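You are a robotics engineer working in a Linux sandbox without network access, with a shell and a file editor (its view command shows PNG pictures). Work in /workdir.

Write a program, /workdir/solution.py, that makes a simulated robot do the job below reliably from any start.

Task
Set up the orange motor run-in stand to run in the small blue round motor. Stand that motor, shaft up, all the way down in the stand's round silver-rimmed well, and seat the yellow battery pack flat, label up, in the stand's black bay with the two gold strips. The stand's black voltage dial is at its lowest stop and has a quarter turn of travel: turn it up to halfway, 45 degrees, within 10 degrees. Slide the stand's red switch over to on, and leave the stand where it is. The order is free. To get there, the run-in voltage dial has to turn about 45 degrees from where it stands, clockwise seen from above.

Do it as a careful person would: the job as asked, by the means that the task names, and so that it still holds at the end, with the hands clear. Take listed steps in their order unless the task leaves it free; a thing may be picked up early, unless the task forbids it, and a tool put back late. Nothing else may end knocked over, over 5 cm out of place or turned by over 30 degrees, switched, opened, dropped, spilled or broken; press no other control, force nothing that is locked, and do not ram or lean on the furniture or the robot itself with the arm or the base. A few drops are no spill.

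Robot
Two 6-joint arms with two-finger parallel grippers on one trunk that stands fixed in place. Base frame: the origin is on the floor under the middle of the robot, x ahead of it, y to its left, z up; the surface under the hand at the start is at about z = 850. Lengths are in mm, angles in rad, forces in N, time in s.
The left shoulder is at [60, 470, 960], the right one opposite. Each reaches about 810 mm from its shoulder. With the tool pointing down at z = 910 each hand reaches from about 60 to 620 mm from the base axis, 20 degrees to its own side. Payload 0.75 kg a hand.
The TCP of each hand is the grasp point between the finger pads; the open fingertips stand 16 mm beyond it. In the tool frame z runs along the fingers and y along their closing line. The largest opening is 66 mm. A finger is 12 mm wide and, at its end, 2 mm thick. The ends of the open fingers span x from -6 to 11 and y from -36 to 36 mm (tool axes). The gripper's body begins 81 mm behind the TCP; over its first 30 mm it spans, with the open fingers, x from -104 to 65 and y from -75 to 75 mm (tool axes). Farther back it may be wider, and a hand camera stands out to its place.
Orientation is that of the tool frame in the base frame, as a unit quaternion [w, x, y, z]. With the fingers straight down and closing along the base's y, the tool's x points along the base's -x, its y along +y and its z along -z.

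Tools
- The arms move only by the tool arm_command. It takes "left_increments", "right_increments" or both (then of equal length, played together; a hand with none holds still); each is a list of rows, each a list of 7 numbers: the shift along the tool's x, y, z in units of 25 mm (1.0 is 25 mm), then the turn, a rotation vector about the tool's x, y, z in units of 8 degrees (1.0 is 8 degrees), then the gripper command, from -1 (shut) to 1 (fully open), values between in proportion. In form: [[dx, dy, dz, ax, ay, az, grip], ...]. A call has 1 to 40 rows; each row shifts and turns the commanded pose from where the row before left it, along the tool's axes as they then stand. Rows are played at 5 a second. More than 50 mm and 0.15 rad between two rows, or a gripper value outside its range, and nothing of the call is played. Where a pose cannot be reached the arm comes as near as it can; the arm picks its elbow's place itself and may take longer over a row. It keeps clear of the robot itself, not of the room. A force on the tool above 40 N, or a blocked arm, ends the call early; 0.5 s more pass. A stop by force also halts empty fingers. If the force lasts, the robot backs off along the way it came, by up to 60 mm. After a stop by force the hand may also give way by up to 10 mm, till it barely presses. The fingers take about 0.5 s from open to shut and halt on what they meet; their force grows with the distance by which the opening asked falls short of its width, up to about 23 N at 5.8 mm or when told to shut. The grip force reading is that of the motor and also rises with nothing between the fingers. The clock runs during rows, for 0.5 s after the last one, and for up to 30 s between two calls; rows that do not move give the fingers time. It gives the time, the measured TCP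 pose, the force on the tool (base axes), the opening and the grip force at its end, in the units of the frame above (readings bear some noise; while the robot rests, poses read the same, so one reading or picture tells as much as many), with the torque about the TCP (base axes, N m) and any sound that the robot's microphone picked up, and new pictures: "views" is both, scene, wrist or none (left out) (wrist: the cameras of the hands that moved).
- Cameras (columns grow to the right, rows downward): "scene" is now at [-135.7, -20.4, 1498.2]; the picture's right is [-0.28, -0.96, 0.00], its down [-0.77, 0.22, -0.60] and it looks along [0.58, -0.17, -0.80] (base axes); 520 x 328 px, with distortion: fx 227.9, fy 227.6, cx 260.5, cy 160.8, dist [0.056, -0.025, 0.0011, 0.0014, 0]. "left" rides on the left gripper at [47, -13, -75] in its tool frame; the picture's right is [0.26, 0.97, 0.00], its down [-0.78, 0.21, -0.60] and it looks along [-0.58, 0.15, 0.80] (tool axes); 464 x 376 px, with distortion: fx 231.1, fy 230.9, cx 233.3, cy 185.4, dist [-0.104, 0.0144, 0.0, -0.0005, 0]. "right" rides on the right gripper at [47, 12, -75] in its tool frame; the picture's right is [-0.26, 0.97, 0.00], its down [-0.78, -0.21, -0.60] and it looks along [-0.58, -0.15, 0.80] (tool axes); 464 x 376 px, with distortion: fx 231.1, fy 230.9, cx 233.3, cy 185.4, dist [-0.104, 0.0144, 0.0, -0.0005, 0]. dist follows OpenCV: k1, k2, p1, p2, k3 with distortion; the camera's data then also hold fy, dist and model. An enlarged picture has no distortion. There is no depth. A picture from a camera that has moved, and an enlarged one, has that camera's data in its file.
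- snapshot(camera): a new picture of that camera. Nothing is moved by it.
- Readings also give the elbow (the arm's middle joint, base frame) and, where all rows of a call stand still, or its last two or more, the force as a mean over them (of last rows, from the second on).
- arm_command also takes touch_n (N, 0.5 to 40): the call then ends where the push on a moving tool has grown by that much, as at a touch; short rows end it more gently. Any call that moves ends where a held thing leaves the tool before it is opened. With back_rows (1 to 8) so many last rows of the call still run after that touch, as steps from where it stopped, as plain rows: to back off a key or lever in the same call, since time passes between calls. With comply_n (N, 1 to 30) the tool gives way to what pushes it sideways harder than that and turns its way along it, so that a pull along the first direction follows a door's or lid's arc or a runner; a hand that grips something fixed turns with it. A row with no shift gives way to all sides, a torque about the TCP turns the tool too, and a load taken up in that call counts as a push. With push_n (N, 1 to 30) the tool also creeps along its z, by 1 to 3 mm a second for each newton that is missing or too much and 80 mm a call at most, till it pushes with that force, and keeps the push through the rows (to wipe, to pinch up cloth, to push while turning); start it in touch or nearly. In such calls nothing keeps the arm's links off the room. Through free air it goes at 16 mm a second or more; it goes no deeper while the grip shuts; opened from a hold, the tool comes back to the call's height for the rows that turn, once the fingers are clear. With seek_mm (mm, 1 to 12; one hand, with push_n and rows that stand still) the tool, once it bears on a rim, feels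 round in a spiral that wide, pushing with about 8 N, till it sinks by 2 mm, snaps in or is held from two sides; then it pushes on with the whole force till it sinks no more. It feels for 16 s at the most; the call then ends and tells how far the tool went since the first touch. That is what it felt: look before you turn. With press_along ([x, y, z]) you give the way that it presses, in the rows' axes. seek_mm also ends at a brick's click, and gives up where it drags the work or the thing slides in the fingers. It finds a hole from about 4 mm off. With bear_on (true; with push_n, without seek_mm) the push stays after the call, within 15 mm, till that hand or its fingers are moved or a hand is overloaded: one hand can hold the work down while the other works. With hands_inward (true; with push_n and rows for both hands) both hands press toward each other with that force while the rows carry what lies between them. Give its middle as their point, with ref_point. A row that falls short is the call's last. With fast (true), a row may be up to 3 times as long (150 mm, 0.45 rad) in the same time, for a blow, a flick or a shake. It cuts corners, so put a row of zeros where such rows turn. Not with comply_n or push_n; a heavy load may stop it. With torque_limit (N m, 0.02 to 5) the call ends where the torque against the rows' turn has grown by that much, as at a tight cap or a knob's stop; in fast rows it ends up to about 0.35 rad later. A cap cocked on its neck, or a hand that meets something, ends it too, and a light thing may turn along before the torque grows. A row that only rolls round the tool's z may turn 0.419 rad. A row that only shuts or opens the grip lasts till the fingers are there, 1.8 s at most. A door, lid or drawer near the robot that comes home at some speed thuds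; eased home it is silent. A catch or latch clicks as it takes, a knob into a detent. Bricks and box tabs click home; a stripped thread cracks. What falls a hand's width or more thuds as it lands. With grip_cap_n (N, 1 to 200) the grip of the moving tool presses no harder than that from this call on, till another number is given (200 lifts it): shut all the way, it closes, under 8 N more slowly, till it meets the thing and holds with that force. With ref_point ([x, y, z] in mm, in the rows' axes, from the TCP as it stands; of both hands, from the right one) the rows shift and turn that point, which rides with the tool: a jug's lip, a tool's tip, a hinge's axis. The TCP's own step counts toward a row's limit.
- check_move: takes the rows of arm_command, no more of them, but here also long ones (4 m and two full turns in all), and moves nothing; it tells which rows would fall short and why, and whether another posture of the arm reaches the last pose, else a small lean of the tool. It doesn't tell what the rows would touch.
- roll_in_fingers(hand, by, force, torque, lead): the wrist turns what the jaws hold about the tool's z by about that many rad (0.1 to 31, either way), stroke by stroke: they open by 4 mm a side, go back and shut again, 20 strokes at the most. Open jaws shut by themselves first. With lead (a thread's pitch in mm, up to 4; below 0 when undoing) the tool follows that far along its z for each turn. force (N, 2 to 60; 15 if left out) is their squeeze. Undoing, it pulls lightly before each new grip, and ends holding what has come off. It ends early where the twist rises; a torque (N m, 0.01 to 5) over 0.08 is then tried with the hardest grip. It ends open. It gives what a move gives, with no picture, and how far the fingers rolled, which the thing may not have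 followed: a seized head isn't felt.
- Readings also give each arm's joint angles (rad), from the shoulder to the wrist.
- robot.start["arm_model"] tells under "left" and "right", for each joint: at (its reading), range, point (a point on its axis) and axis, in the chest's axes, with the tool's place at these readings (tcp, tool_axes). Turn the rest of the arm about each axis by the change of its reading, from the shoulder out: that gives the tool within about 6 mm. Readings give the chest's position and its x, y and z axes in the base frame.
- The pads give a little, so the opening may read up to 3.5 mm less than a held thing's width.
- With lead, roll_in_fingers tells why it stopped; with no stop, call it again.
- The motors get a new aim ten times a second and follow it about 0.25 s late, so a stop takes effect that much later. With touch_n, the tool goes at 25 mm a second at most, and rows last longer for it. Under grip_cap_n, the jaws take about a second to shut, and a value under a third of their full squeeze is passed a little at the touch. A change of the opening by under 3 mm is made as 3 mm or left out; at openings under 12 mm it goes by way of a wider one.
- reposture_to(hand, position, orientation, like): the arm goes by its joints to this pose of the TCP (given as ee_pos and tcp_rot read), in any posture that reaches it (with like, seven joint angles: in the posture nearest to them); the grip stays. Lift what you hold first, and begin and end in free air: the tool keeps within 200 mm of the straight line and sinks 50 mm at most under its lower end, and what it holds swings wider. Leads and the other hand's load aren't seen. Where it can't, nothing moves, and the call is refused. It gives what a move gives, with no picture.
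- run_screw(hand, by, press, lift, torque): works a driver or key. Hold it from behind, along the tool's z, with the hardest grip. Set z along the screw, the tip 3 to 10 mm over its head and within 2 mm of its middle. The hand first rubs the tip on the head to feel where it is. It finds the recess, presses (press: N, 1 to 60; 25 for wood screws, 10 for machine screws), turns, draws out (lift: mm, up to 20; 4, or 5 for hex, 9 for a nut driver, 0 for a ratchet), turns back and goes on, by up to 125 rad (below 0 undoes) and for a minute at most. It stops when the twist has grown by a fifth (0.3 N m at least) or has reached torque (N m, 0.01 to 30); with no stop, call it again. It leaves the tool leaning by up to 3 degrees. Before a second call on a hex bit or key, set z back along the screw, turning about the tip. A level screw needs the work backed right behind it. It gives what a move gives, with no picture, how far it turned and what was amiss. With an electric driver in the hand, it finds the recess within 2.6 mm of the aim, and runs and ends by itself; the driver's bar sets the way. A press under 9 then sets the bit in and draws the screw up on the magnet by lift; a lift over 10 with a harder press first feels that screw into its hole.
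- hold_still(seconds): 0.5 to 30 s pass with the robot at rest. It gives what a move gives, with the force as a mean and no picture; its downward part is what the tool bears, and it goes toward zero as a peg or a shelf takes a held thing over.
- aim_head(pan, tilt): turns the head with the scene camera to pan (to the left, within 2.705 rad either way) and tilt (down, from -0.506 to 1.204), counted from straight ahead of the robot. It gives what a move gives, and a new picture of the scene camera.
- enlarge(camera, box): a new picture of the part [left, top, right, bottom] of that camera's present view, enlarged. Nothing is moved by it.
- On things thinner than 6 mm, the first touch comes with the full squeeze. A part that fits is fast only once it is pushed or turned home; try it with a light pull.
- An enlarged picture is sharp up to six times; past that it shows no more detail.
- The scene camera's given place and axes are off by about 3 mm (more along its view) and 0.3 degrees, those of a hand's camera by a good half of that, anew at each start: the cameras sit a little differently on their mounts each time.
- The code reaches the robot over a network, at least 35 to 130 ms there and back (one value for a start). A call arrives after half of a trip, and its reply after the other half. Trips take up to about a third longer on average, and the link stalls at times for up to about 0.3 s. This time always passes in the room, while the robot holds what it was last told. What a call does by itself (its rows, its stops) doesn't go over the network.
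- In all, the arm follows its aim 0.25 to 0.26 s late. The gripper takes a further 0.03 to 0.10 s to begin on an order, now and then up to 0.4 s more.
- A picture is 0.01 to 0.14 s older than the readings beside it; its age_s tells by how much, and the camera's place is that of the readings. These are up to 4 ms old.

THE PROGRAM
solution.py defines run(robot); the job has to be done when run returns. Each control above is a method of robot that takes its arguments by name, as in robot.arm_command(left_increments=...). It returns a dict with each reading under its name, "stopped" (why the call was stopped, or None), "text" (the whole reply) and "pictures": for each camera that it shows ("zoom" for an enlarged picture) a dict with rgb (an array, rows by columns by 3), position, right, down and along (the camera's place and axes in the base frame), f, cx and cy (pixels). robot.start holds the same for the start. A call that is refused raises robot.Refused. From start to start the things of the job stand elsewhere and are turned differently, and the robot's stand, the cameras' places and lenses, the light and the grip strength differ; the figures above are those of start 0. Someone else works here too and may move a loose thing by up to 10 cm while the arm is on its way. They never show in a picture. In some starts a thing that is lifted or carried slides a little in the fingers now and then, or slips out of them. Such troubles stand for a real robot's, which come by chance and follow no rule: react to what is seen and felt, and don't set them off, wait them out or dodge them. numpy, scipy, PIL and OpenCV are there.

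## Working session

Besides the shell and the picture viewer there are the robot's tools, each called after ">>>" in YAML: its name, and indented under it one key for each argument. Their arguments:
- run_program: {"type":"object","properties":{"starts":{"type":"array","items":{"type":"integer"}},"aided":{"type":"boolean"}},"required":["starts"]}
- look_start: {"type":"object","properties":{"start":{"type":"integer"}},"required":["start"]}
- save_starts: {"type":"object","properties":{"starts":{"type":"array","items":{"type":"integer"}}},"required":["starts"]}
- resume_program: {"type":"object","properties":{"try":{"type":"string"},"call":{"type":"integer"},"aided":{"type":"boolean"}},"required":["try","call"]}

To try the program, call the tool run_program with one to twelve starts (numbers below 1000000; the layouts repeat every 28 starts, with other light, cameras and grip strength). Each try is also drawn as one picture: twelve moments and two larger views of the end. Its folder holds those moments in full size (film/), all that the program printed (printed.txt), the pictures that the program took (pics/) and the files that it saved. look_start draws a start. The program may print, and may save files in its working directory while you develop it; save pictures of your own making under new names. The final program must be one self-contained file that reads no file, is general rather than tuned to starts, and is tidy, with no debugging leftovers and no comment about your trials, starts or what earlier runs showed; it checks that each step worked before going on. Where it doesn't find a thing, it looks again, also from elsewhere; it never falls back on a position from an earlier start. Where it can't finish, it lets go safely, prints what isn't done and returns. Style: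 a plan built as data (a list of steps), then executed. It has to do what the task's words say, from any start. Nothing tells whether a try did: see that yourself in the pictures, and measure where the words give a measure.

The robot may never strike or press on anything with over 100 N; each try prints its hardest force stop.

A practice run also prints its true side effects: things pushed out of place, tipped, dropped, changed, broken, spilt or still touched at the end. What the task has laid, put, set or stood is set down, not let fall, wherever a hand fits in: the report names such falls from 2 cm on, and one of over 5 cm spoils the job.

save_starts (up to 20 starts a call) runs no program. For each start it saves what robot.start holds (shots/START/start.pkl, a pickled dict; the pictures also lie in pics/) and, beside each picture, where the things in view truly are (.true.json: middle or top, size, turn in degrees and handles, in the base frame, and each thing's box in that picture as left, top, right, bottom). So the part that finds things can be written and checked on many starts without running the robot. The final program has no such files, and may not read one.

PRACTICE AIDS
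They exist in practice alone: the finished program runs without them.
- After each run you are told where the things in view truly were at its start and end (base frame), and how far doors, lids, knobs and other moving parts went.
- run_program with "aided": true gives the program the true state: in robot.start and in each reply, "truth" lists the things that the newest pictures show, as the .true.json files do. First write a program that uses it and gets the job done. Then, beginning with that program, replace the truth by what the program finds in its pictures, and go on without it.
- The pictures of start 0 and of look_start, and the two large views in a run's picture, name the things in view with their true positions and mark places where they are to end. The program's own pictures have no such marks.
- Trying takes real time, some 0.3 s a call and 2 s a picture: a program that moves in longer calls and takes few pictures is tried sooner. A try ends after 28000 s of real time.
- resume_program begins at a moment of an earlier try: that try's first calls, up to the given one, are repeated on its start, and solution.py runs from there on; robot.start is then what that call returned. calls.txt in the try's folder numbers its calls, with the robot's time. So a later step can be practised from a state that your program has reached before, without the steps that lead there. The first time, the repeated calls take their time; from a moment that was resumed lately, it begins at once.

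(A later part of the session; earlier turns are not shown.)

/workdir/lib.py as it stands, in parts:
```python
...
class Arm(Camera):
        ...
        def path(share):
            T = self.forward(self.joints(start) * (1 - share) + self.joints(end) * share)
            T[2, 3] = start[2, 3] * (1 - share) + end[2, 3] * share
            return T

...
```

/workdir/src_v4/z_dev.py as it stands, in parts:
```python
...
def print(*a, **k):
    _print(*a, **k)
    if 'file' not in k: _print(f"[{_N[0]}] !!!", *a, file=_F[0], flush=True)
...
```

>>> run_program:
  starts: [112,113,114,115,116,117,118,119]

```text
start 112: the program ran to its end; ended at 162 s after 168 calls; force stops 0; side effects: none; picture: runs/021_start112/film.png
truly, at the start (base frame, mm): brushed motor middle [441.0, -320.0, 866.0], turned 177.0 degrees; run-in stand motor well top [420.0, -98.0, 876.0], turned -90.0 degrees; battery pack middle [268.0, 102.0, 858.0], turned 60.0 degrees; run-in stand pack bay top [414.0, 0.0, 878.0], turned -90.0 degrees; run-in voltage dial middle [374.0, -54.0, 884.0], turned to 0.0 degrees (shut 0.0, open 90.0); run-in stand switch middle [372.0, -3.0, 880.0], slid to 0.0 (shut 0.0, open 8.0); motor run-in stand middle [400.0, -50.0, 871.0], turned -90.0 degrees; battery pack middle [515.0, -80.0, 858.0], turned -10.0 degrees; battery pack middle [520.0, -350.0, 858.0], turned -20.0 degrees; charger mode dial middle [620.0, -220.0, 894.0], turned to 0.0 degrees (shut 0.0, open 90.0); brushed motor middle [590.0, 80.0, 866.0], turned -90.0 degrees; charger start key middle [622.0, -258.0, 888.0], slid to -0.0 (shut 0.0, open 2.0); battery pack middle [580.0, -50.0, 858.0], turned -82.0 degrees; pack charger middle [640.0, -210.0, 873.0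], turned -90.0 degrees; cross wrench middle [615.0, 221.0, 854.0], turned -104.0 degrees
truly, at the end (base frame, mm): brushed motor middle [421.0, -99.0, 892.0], turned 90.0 degrees; run-in stand motor well top [420.0, -98.0, 876.0], turned -90.0 degrees; battery pack middle [412.0, -2.0, 886.0], turned -89.0 degrees; run-in stand pack bay top [414.0, 0.0, 878.0], turned -90.0 degrees; run-in voltage dial middle [374.0, -55.0, 884.0], turned to 44.5 degrees (shut 0.0, open 90.0); run-in stand switch middle [371.0, -12.0, 880.0], slid to 8.0 (shut 0.0, open 8.0); battery pack middle [520.0, -350.0, 858.0], turned -20.0 degrees; ribbed front wheel middle [540.0, 400.0, 877.0], turned 0.0 degrees; front suspension arm middle [538.0, 437.0, 875.0], turned to -0.1 degrees (shut -2.0, open 11.0); front suspension arm middle [536.0, 514.0, 875.0], turned to -0.1 degrees (shut -2.0, open 11.0); motor shaft middle [421.0, -99.0, 913.0], turned to -30866.5 degrees (shut 0.0, open 360.0); ribbed front wheel middle [538.0, 548.0, 877.0], turned -3.0 degrees
truly, parts that move: run-in voltage dial turns from 0 (shut) to 90 (open) degrees: 0 at the start, 0 to 44.5 on the way, 44.5 at the end; run-in stand switch slides from 0 (shut) to 8 (open) mm: 0 at the start, 0 to 8 on the way, 8 at the end; charger mode dial turns from 0 (shut) to 90 (open) degrees: 0 at the start, 0 to 0 on the way, 0 at the end; charger start key slides from 0 (shut) to 2 (open) mm: -0 at the start, -0 to -0 on the way, -0 at the end; front suspension arm turns from -2 (shut) to 11 (open) degrees: -0.1 at the start, -0.1 to -0.1 on the way, -0.1 at the end; front suspension arm turns from -2 (shut) to 11 (open) degrees: -0.1 at the start, -0.1 to -0.1 on the way, -0.1 at the end; tie rod slides from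 -7 (shut) to 7 (open) mm: -0 at the start, -0 to -0 on the way, -0 at the end; steering knuckle turns from -25 (shut) to 25 (open) degrees: -0 at the start, -0 to -0 on the way, -0 at the end
Done: the battery pack lies in the bay.
Done: the motor stands in the well.
Done: the dial is at halfway.
Done: the switch is on.

start 113: the program ran to its end; ended at 151 s after 158 calls; force stops 0; side effects: none; picture: runs/021_start113/film.png
truly, at the start (base frame, mm): brushed motor middle [345.0, -164.0, 866.0], turned -86.0 degrees; run-in stand motor well top [420.0, -98.0, 876.0], turned -90.0 degrees; battery pack middle [309.0, 150.0, 858.0], turned -53.0 degrees; run-in stand pack bay top [414.0, 0.0, 878.0], turned -90.0 degrees; run-in voltage dial middle [374.0, -54.0, 884.0], turned to 0.0 degrees (shut 0.0, open 90.0); run-in stand switch middle [372.0, -3.0, 880.0], slid to 0.0 (shut 0.0, open 8.0); motor run-in stand middle [400.0, -50.0, 871.0], turned -90.0 degrees; battery pack middle [515.0, -80.0, 858.0], turned -10.0 degrees; battery pack middle [520.0, -350.0, 858.0], turned -20.0 degrees; charger mode dial middle [620.0, -220.0, 894.0], turned to 0.0 degrees (shut 0.0, open 90.0); battery pack middle [580.0, -50.0, 858.0], turned -82.0 degrees; charger start key middle [622.0, -258.0, 888.0], slid to -0.0 (shut 0.0, open 2.0); brushed motor middle [590.0, 80.0, 866.0], turned -90.0 degrees; pack charger middle [640.0, -210.0, 873.0], turned -90.0 degrees; cross wrench middle [615.0, 221.0, 854.0], turned -104.0 degrees
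truly, at the end (base frame, mm): brushed motor middle [420.0, -99.0, 892.0], turned -91.0 degrees; run-in stand motor well top [420.0, -98.0, 876.0], turned -90.0 degrees; battery pack middle [413.0, 0.0, 886.0], turned -90.0 degrees; run-in stand pack bay top [414.0, 0.0, 878.0], turned -90.0 degrees; run-in voltage dial middle [374.0, -54.0, 884.0], turned to 43.6 degrees (shut 0.0, open 90.0); run-in stand switch middle [372.0, -11.0, 880.0], slid to 8.0 (shut 0.0, open 8.0); ribbed front wheel middle [540.0, 400.0, 877.0], turned 0.0 degrees; battery pack middle [520.0, -350.0, 858.0], turned -20.0 degrees; front suspension arm middle [538.0, 437.0, 875.0], turned to -0.1 degrees (shut -2.0, open 11.0); motor shaft middle [420.0, -99.0, 913.0], turned to 31411.9 degrees (shut 0.0, open 360.0); front suspension arm middle [536.0, 514.0, 875.0], turned to -0.1 degrees (shut -2.0, open 11.0); ribbed front wheel middle [538.0, 548.0, 877.0], turned -3.0 degrees
truly, parts that move: run-in voltage dial turns from 0 (shut) to 90 (open) degrees: 0 at the start, 0 to 43.6 on the way, 43.6 at the end; run-in stand switch slides from 0 (shut) to 8 (open) mm: 0 at the start, 0 to 8 on the way, 8 at the end; charger mode dial turns from 0 (shut) to 90 (open) degrees: 0 at the start, 0 to 0 on the way, 0 at the end; charger start key slides from 0 (shut) to 2 (open) mm: -0 at the start, -0 to -0 on the way, -0 at the end; front suspension arm turns from -2 (shut) to 11 (open) degrees: -0.1 at the start, -0.1 to -0.1 on the way, -0.1 at the end; front suspension arm turns from -2 (shut) to 11 (open) degrees: -0.1 at the start, -0.1 to -0.1 on the way, -0.1 at the end; motor shaft turns from 0 (shut) to 360 (open) degrees: 0 at the start, 0 to 31411.9 on the way, 31411.9 at the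 end; tie rod slides from -7 (shut) to 7 (open) mm: -0 at the start, -0 to -0 on the way, -0 at the end
Done: the battery pack lies in the bay.
Done: the motor stands in the well.
Done: the dial is at halfway.
Done: the switch is on.

start 114: the program ran to its end; ended at 141 s after 162 calls; force stops 0; side effects: none; picture: runs/021_start114/film.png
truly, at the start (base frame, mm): brushed motor middle [304.0, -233.0, 866.0], turned 101.0 degrees; run-in stand motor well top [420.0, -98.0, 876.0], turned -90.0 degrees; battery pack middle [291.0, -13.0, 858.0], turned 178.0 degrees; run-in stand pack bay top [414.0, 0.0, 878.0], turned -90.0 degrees; run-in voltage dial middle [374.0, -54.0, 884.0], turned to 0.0 degrees (shut 0.0, open 90.0); run-in stand switch middle [372.0, -3.0, 880.0], slid to 0.0 (shut 0.0, open 8.0); motor run-in stand middle [400.0, -50.0, 871.0], turned -90.0 degrees; battery pack middle [515.0, -80.0, 858.0], turned -10.0 degrees; brushed motor middle [590.0, 80.0, 866.0], turned -90.0 degrees; battery pack middle [520.0, -350.0, 858.0], turned -20.0 degrees; battery pack middle [580.0, -50.0, 858.0], turned -82.0 degrees; charger mode dial middle [620.0, -220.0, 894.0], turned to 0.0 degrees (shut 0.0, open 90.0); charger start key middle [622.0, -258.0, 888.0], slid to -0.0 (shut 0.0, open 2.0); cross wrench middle [615.0, 221.0, 854.0], turned -104.0 degrees; pack charger middle [640.0, -210.0, 873.0], turned -90.0 degrees
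truly, at the end (base frame, mm): brushed motor middle [420.0, -97.0, 892.0], turned 89.0 degrees; run-in stand motor well top [420.0, -98.0, 876.0], turned -90.0 degrees; battery pack middle [414.0, 1.0, 886.0], turned -90.0 degrees; run-in stand pack bay top [414.0, 0.0, 878.0], turned -90.0 degrees; run-in voltage dial middle [374.0, -54.0, 884.0], turned to 44.8 degrees (shut 0.0, open 90.0); run-in stand switch middle [372.0, -11.0, 880.0], slid to 8.0 (shut 0.0, open 8.0); battery pack middle [520.0, -350.0, 858.0], turned -20.0 degrees; ribbed front wheel middle [540.0, 400.0, 877.0], turned 0.0 degrees; front suspension arm middle [538.0, 437.0, 875.0], turned to -0.1 degrees (shut -2.0, open 11.0); front suspension arm middle [536.0, 514.0, 875.0], turned to -0.1 degrees (shut -2.0, open 11.0); motor shaft middle [420.0, -97.0, 913.0], turned to -31912.4 degrees (shut 0.0, open 360.0); ribbed front wheel middle [538.0, 548.0, 877.0], turned -3.0 degrees
truly, parts that move: run-in voltage dial turns from 0 (shut) to 90 (open) degrees: 0 at the start, 0 to 44.8 on the way, 44.8 at the end; run-in stand switch slides from 0 (shut) to 8 (open) mm: 0 at the start, 0 to 8 on the way, 8 at the end; charger mode dial turns from 0 (shut) to 90 (open) degrees: 0 at the start, 0 to 0 on the way, 0 at the end; charger start key slides from 0 (shut) to 2 (open) mm: -0 at the start, -0 to -0 on the way, -0 at the end; front suspension arm turns from -2 (shut) to 11 (open) degrees: -0.1 at the start, -0.1 to -0.1 on the way, -0.1 at the end; front suspension arm turns from -2 (shut) to 11 (open) degrees: -0.1 at the start, -0.1 to -0.1 on the way, -0.1 at the end; steering bellcrank turns from -25 (shut) to 25 (open) degrees: -0 at the start, -0 to -0 on the way, -0 at the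 end; tie rod slides from -7 (shut) to 7 (open) mm: -0 at the start, -0 to -0 on the way, -0 at the end
Done: the battery pack lies in the bay.
Done: the motor stands in the well.
Done: the dial is at halfway.
Done: the switch is on.

start 115: the program ran to its end; ended at 197 s after 199 calls; force stops 0; side effects: none; picture: runs/021_start115/film.png
truly, at the start (base frame, mm): brushed motor middle [415.0, -339.0, 866.0], turned 12.0 degrees; run-in stand motor well top [420.0, -98.0, 876.0], turned -90.0 degrees; battery pack middle [410.0, 169.0, 858.0], turned 94.0 degrees; run-in stand pack bay top [414.0, 0.0, 878.0], turned -90.0 degrees; run-in voltage dial middle [374.0, -54.0, 884.0], turned to 0.0 degrees (shut 0.0, open 90.0); run-in stand switch middle [371.0, -3.0, 880.0], slid to 0.0 (shut 0.0, open 8.0); motor run-in stand middle [400.0, -50.0, 871.0], turned -90.0 degrees; battery pack middle [515.0, -80.0, 858.0], turned -10.0 degrees; brushed motor middle [590.0, 80.0, 866.0], turned -90.0 degrees; battery pack middle [520.0, -350.0, 858.0], turned -20.0 degrees; battery pack middle [580.0, -50.0, 858.0], turned -82.0 degrees; charger mode dial middle [620.0, -220.0, 894.0], turned to 0.0 degrees (shut 0.0, open 90.0); charger start key middle [622.0, -258.0, 888.0], slid to -0.0 (shut 0.0, open 2.0); cross wrench middle [615.0, 221.0, 854.0], turned -104.0 degrees; pack charger middle [640.0, -210.0, 873.0], turned -90.0 degrees
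truly, at the end (base frame, mm): brushed motor middle [420.0, -101.0, 892.0], turned 92.0 degrees; run-in stand motor well top [421.0, -101.0, 876.0], turned -88.0 degrees; battery pack middle [413.0, -4.0, 886.0], turned -88.0 degrees; run-in stand pack bay top [412.0, -3.0, 878.0], turned -88.0 degrees; run-in voltage dial middle [374.0, -58.0, 884.0], turned to 45.0 degrees (shut 0.0, open 90.0); run-in stand switch middle [370.0, -15.0, 880.0], slid to 8.0 (shut 0.0, open 8.0); battery pack middle [520.0, -350.0, 858.0], turned -20.0 degrees; ribbed front wheel middle [540.0, 400.0, 877.0], turned 0.0 degrees; front suspension arm middle [538.0, 437.0, 875.0], turned to -0.1 degrees (shut -2.0, open 11.0); front suspension arm middle [536.0, 514.0, 875.0], turned to -0.1 degrees (shut -2.0, open 11.0); motor shaft middle [420.0, -101.0, 913.0], turned to -78965.6 degrees (shut 0.0, open 360.0); ribbed front wheel middle [538.0, 548.0, 877.0], turned -3.0 degrees
truly, parts that move: run-in voltage dial turns from 0 (shut) to 90 (open) degrees: 0 at the start, 0 to 45 on the way, 45 at the end; run-in stand switch slides from 0 (shut) to 8 (open) mm: 0 at the start, 0 to 8 on the way, 8 at the end; charger mode dial turns from 0 (shut) to 90 (open) degrees: 0 at the start, 0 to 0 on the way, 0 at the end; charger start key slides from 0 (shut) to 2 (open) mm: -0 at the start, -0 to -0 on the way, -0 at the end; front suspension arm turns from -2 (shut) to 11 (open) degrees: -0.1 at the start, -0.1 to -0.1 on the way, -0.1 at the end; front suspension arm turns from -2 (shut) to 11 (open) degrees: -0.1 at the start, -0.1 to -0.1 on the way, -0.1 at the end; tie rod slides from -7 (shut) to 7 (open) mm: -0 at the start, -0 to -0 on the way, -0 at the end; steering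 knuckle turns from -25 (shut) to 25 (open) degrees: -0 at the start, -0 to -0 on the way, -0 at the end
Done: the battery pack lies in the bay.
Done: the motor stands in the well.
Done: the dial is at halfway.
Done: the switch is on.

start 116: the program ran to its end; ended at 182 s after 193 calls; force stops 0; side effects: none; picture: runs/021_start116/film.png
truly, at the start (base frame, mm): brushed motor middle [301.0, -261.0, 866.0], turned 135.0 degrees; run-in stand motor well top [420.0, -148.0, 876.0], turned -90.0 degrees; battery pack middle [342.0, 185.0, 858.0], turned 54.0 degrees; run-in stand pack bay top [414.0, -50.0, 878.0], turned -90.0 degrees; run-in voltage dial middle [374.0, -104.0, 884.0], turned to 0.0 degrees (shut 0.0, open 90.0); run-in stand switch middle [372.0, -53.0, 880.0], slid to 0.0 (shut 0.0, open 8.0); motor run-in stand middle [400.0, -100.0, 871.0], turned -90.0 degrees; battery pack middle [515.0, -130.0, 858.0], turned -10.0 degrees; battery pack middle [580.0, -100.0, 858.0], turned -82.0 degrees; charger mode dial middle [620.0, -270.0, 894.0], turned to 0.0 degrees (shut 0.0, open 90.0); brushed motor middle [590.0, 30.0, 866.0], turned -90.0 degrees; battery pack middle [520.0, -400.0, 858.0], turned -20.0 degrees; charger start key middle [622.0, -308.0, 888.0], slid to -0.0 (shut 0.0, open 2.0); pack charger middle [640.0, -260.0, 873.0], turned -90.0 degrees; cross wrench middle [615.0, 171.0, 854.0], turned -104.0 degrees; ribbed front wheel middle [540.0, 350.0, 877.0], turned 0.0 degrees
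truly, at the end (base frame, mm): brushed motor middle [419.0, -148.0, 892.0], turned 92.0 degrees; run-in stand motor well top [419.0, -148.0, 876.0], turned -90.0 degrees; battery pack middle [413.0, -50.0, 886.0], turned -93.0 degrees; run-in stand pack bay top [413.0, -50.0, 878.0], turned -90.0 degrees; run-in voltage dial middle [373.0, -104.0, 884.0], turned to 45.0 degrees (shut 0.0, open 90.0); run-in stand switch middle [371.0, -61.0, 880.0], slid to 8.0 (shut 0.0, open 8.0); motor shaft middle [419.0, -148.0, 913.0], turned to -28119.7 degrees (shut 0.0, open 360.0); battery pack middle [520.0, -400.0, 858.0], turned -20.0 degrees; front suspension arm middle [538.0, 387.0, 875.0], turned to -0.1 degrees (shut -2.0, open 11.0); front suspension arm middle [536.0, 464.0, 875.0], turned to -0.1 degrees (shut -2.0, open 11.0); ribbed front wheel middle [540.0, 350.0, 877.0], turned 0.0 degrees; wheel nut middle [540.0, 341.0, 877.0], turned 0.0 degrees; ribbed front wheel middle [538.0, 498.0, 877.0], turned -3.0 degrees; motor run-in stand middle [399.0, -100.0, 871.0], turned -90.0 degrees
truly, parts that move: run-in voltage dial turns from 0 (shut) to 90 (open) degrees: 0 at the start, 0 to 45 on the way, 45 at the end; run-in stand switch slides from 0 (shut) to 8 (open) mm: 0 at the start, 0 to 8 on the way, 8 at the end; charger mode dial turns from 0 (shut) to 90 (open) degrees: 0 at the start, 0 to 0 on the way, 0 at the end; charger start key slides from 0 (shut) to 2 (open) mm: -0 at the start, -0 to -0 on the way, -0 at the end; front suspension arm turns from -2 (shut) to 11 (open) degrees: -0.1 at the start, -0.1 to -0.1 on the way, -0.1 at the end; front suspension arm turns from -2 (shut) to 11 (open) degrees: -0.1 at the start, -0.1 to -0.1 on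 the way, -0.1 at the end; steering knuckle turns from -25 (shut) to 25 (open) degrees: -0 at the start, -0 to -0 on the way, -0 at the end; tie rod slides from -7 (shut) to 7 (open) mm: -0 at the start, -0 to -0 on the way, -0 at the end
Done: the battery pack lies in the bay.
Done: the motor stands in the well.
Done: the dial is at halfway.
Done: the switch is on.

start 117: the program ran to its end; ended at 188 s after 209 calls; force stops 0; side effects: none; picture: runs/021_start117/film.png
truly, at the start (base frame, mm): brushed motor middle [334.0, -161.0, 866.0], turned -71.0 degrees; run-in stand motor well top [420.0, -98.0, 876.0], turned -90.0 degrees; battery pack middle [273.0, 117.0, 858.0], turned 44.0 degrees; run-in stand pack bay top [414.0, 0.0, 878.0], turned -90.0 degrees; run-in voltage dial middle [374.0, -54.0, 884.0], turned to 0.0 degrees (shut 0.0, open 90.0); run-in stand switch middle [372.0, -3.0, 880.0], slid to 0.0 (shut 0.0, open 8.0); motor run-in stand middle [400.0, -50.0, 871.0], turned -90.0 degrees; battery pack middle [515.0, -80.0, 858.0], turned -10.0 degrees; battery pack middle [520.0, -350.0, 858.0], turned -20.0 degrees; charger mode dial middle [620.0, -220.0, 894.0], turned to 0.0 degrees (shut 0.0, open 90.0); brushed motor middle [590.0, 80.0, 866.0], turned -90.0 degrees; charger start key middle [622.0, -258.0, 888.0], slid to -0.0 (shut 0.0, open 2.0); battery pack middle [580.0, -50.0, 858.0], turned -82.0 degrees; pack charger middle [640.0, -210.0, 873.0], turned -90.0 degrees; cross wrench middle [615.0, 221.0, 854.0], turned -104.0 degrees
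truly, at the end (base frame, mm): brushed motor middle [421.0, -99.0, 892.0], turned -92.0 degrees; run-in stand motor well top [421.0, -99.0, 876.0], turned -89.0 degrees; battery pack middle [413.0, -2.0, 886.0], turned -89.0 degrees; run-in stand pack bay top [414.0, -1.0, 878.0], turned -89.0 degrees; run-in voltage dial middle [374.0, -56.0, 884.0], turned to 44.4 degrees (shut 0.0, open 90.0); run-in stand switch middle [371.0, -13.0, 880.0], slid to 8.0 (shut 0.0, open 8.0); ribbed front wheel middle [540.0, 400.0, 877.0], turned 0.0 degrees; front suspension arm middle [538.0, 437.0, 875.0], turned to -0.1 degrees (shut -2.0, open 11.0); battery pack middle [520.0, -350.0, 858.0], turned -20.0 degrees; front suspension arm middle [536.0, 514.0, 875.0], turned to -0.1 degrees (shut -2.0, open 11.0); motor shaft middle [421.0, -99.0, 913.0], turned to 28544.2 degrees (shut 0.0, open 360.0); ribbed front wheel middle [538.0, 548.0, 877.0], turned -3.0 degrees
truly, parts that move: run-in voltage dial turns from 0 (shut) to 90 (open) degrees: 0 at the start, 0 to 44.4 on the way, 44.4 at the end; run-in stand switch slides from 0 (shut) to 8 (open) mm: 0 at the start, 0 to 8 on the way, 8 at the end; charger mode dial turns from 0 (shut) to 90 (open) degrees: 0 at the start, 0 to 0 on the way, 0 at the end; charger start key slides from 0 (shut) to 2 (open) mm: -0 at the start, -0 to -0 on the way, -0 at the end; front suspension arm turns from -2 (shut) to 11 (open) degrees: -0.1 at the start, -0.1 to -0.1 on the way, -0.1 at the end; front suspension arm turns from -2 (shut) to 11 (open) degrees: -0.1 at the start, -0.1 to -0.1 on the way, -0.1 at the end; motor shaft turns from 0 (shut) to 360 (open) degrees: 0 at the start, 0 to 28544.2 on the way, 28544.2 at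 the end; tie rod slides from -7 (shut) to 7 (open) mm: -0 at the start, -0 to -0 on the way, -0 at the end
Done: the battery pack lies in the bay.
Done: the motor stands in the well.
Done: the dial is at halfway.
Done: the switch is on.

start 118: the program ran to its end; ended at 147 s after 175 calls; force stops 0; side effects: none; picture: runs/021_start118/film.png
truly, at the start (base frame, mm): brushed motor middle [446.0, -175.0, 866.0], turned 113.0 degrees; run-in stand motor well top [470.0, -98.0, 876.0], turned -90.0 degrees; battery pack middle [423.0, 202.0, 858.0], turned -62.0 degrees; run-in stand pack bay top [464.0, 0.0, 878.0], turned -90.0 degrees; run-in voltage dial middle [424.0, -54.0, 884.0], turned to 0.0 degrees (shut 0.0, open 90.0); motor run-in stand middle [450.0, -50.0, 871.0], turned -90.0 degrees; battery pack middle [565.0, -80.0, 858.0], turned -10.0 degrees; battery pack middle [570.0, -350.0, 858.0], turned -20.0 degrees; charger mode dial middle [670.0, -220.0, 894.0], turned to 0.0 degrees (shut 0.0, open 90.0); battery pack middle [630.0, -50.0, 858.0], turned -82.0 degrees; charger start key middle [672.0, -258.0, 888.0], slid to -0.0 (shut 0.0, open 2.0); brushed motor middle [640.0, 80.0, 866.0], turned -90.0 degrees
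truly, at the end (base frame, mm): brushed motor middle [471.0, -99.0, 892.0], turned 90.0 degrees; run-in stand motor well top [470.0, -99.0, 876.0], turned -90.0 degrees; battery pack middle [464.0, 0.0, 886.0], turned -89.0 degrees; run-in stand pack bay top [463.0, -1.0, 878.0], turned -90.0 degrees; run-in voltage dial middle [424.0, -55.0, 884.0], turned to 45.4 degrees (shut 0.0, open 90.0); run-in stand switch middle [421.0, -12.0, 880.0], slid to 8.0 (shut 0.0, open 8.0); battery pack middle [570.0, -350.0, 858.0], turned -20.0 degrees; ribbed front wheel middle [590.0, 400.0, 877.0], turned 0.0 degrees; front suspension arm middle [588.0, 437.0, 875.0], turned to -0.1 degrees (shut -2.0, open 11.0); motor shaft middle [471.0, -99.0, 913.0], turned to -29702.6 degrees (shut 0.0, open 360.0); front suspension arm middle [586.0, 514.0, 875.0], turned to -0.1 degrees (shut -2.0, open 11.0)
truly, parts that move: run-in voltage dial turns from 0 (shut) to 90 (open) degrees: 0 at the start, 0 to 45.4 on the way, 45.4 at the end; charger mode dial turns from 0 (shut) to 90 (open) degrees: 0 at the start, 0 to 0 on the way, 0 at the end; charger start key slides from 0 (shut) to 2 (open) mm: -0 at the start, -0 to -0 on the way, -0 at the end; front suspension arm turns from -2 (shut) to 11 (open) degrees: -0.1 at the start, -0.1 to -0.1 on the way, -0.1 at the end; front suspension arm turns from -2 (shut) to 11 (open) degrees: -0.1 at the start, -0.1 to -0.1 on the way, -0.1 at the end; run-in stand switch slides from 0 (shut) to 8 (open) mm: 0 at the start, 0 to 8 on the way, 8 at the end; motor shaft turns from 0 (shut) to 360 (open) degrees: 0 at the start, -29702.6 to 0 on the way, -29702.6 at the end; tie rod slides from -7 (shut) to 7 (open) mm: -0 at the start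, -0 to -0 on the way, -0 at the end
Done: the battery pack lies in the bay.
Done: the motor stands in the well.
Done: the dial is at halfway.
Done: the switch is on.

start 119: the program ran to its end; ended at 177 s after 192 calls; force stops 0; side effects: none; picture: runs/021_start119/film.png
truly, at the start (base frame, mm): brushed motor middle [425.0, -212.0, 866.0], turned -143.0 degrees; run-in stand motor well top [470.0, -48.0, 876.0], turned -90.0 degrees; battery pack middle [409.0, 253.0, 858.0], turned -130.0 degrees; run-in stand pack bay top [464.0, 50.0, 878.0], turned -90.0 degrees; run-in voltage dial middle [424.0, -4.0, 884.0], turned to 0.0 degrees (shut 0.0, open 90.0); run-in stand switch middle [422.0, 47.0, 880.0], slid to 0.0 (shut 0.0, open 8.0); motor run-in stand middle [450.0, 0.0, 871.0], turned -90.0 degrees; battery pack middle [565.0, -30.0, 858.0], turned -10.0 degrees; battery pack middle [570.0, -300.0, 858.0], turned -20.0 degrees
truly, at the end (base frame, mm): brushed motor middle [471.0, -49.0, 892.0], turned -91.0 degrees; run-in stand motor well top [471.0, -50.0, 876.0], turned -89.0 degrees; battery pack middle [464.0, 49.0, 886.0], turned -88.0 degrees; run-in stand pack bay top [464.0, 48.0, 878.0], turned -89.0 degrees; run-in voltage dial middle [425.0, -6.0, 884.0], turned to 47.1 degrees (shut 0.0, open 90.0); run-in stand switch middle [422.0, 37.0, 880.0], slid to 8.0 (shut 0.0, open 8.0); ribbed front wheel middle [590.0, 450.0, 877.0], turned 0.0 degrees; front suspension arm middle [588.0, 487.0, 875.0], turned to -0.1 degrees (shut -2.0, open 11.0); battery pack middle [570.0, -300.0, 858.0], turned -20.0 degrees
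truly, parts that move: run-in voltage dial turns from 0 (shut) to 90 (open) degrees: 0 at the start, 0 to 47.1 on the way, 47.1 at the end; run-in stand switch slides from 0 (shut) to 8 (open) mm: 0 at the start, 0 to 8 on the way, 8 at the end; front suspension arm turns from -2 (shut) to 11 (open) degrees: -0.1 at the start, -0.1 to -0.1 on the way, -0.1 at the end; tie rod slides from -7 (shut) to 7 (open) mm: -0 at the start, -0 to -0 on the way, -0 at the end; front suspension arm turns from -2 (shut) to 11 (open) degrees: -0.1 at the start, -0.1 to -0.1 on the way, -0.1 at the end; front suspension arm turns from -2 (shut) to 11 (open) degrees: -0.1 at the start, -0.1 to -0.1 on the way, -0.1 at the end; battery strap turns from 0 (shut) to 115 (open) degrees: -0 at the start, -0 to -0 on the way, -0 at the end; charger mode dial turns from 0 (shut) to 90 (open) degrees: 0 at the start, 0 to 0 on the way, 0 at the end
Done: the battery pack lies in the bay.
Done: the motor stands in the well.
Done: the dial is at halfway.
Done: the switch is on.
```

```bash
cd /workdir && python3 - <<'E'
import cv2,glob,json,numpy as np,os
ims=[]
for d in sorted(glob.glob('runs/02[01]_start*')):
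    zs=sorted(glob.glob(d+'/pics/*_zoom.png'),key=lambda p:int(os.path.basename(p).split('_')[0]))
    im=cv2.imread(zs[-5]); im=cv2.resize(im,(390,246))
    cv2.putText(im,d[-3:],(5,20),0,0.7,(0,0,255),2); ims.append(im)
rows=[np.hstack(ims[i:i+4]) for i in range(0,len(ims),4)]
cv2.imwrite('v/final_ends.png',np.vstack(rows)); print(len(ims))
E
```

```text
20
```

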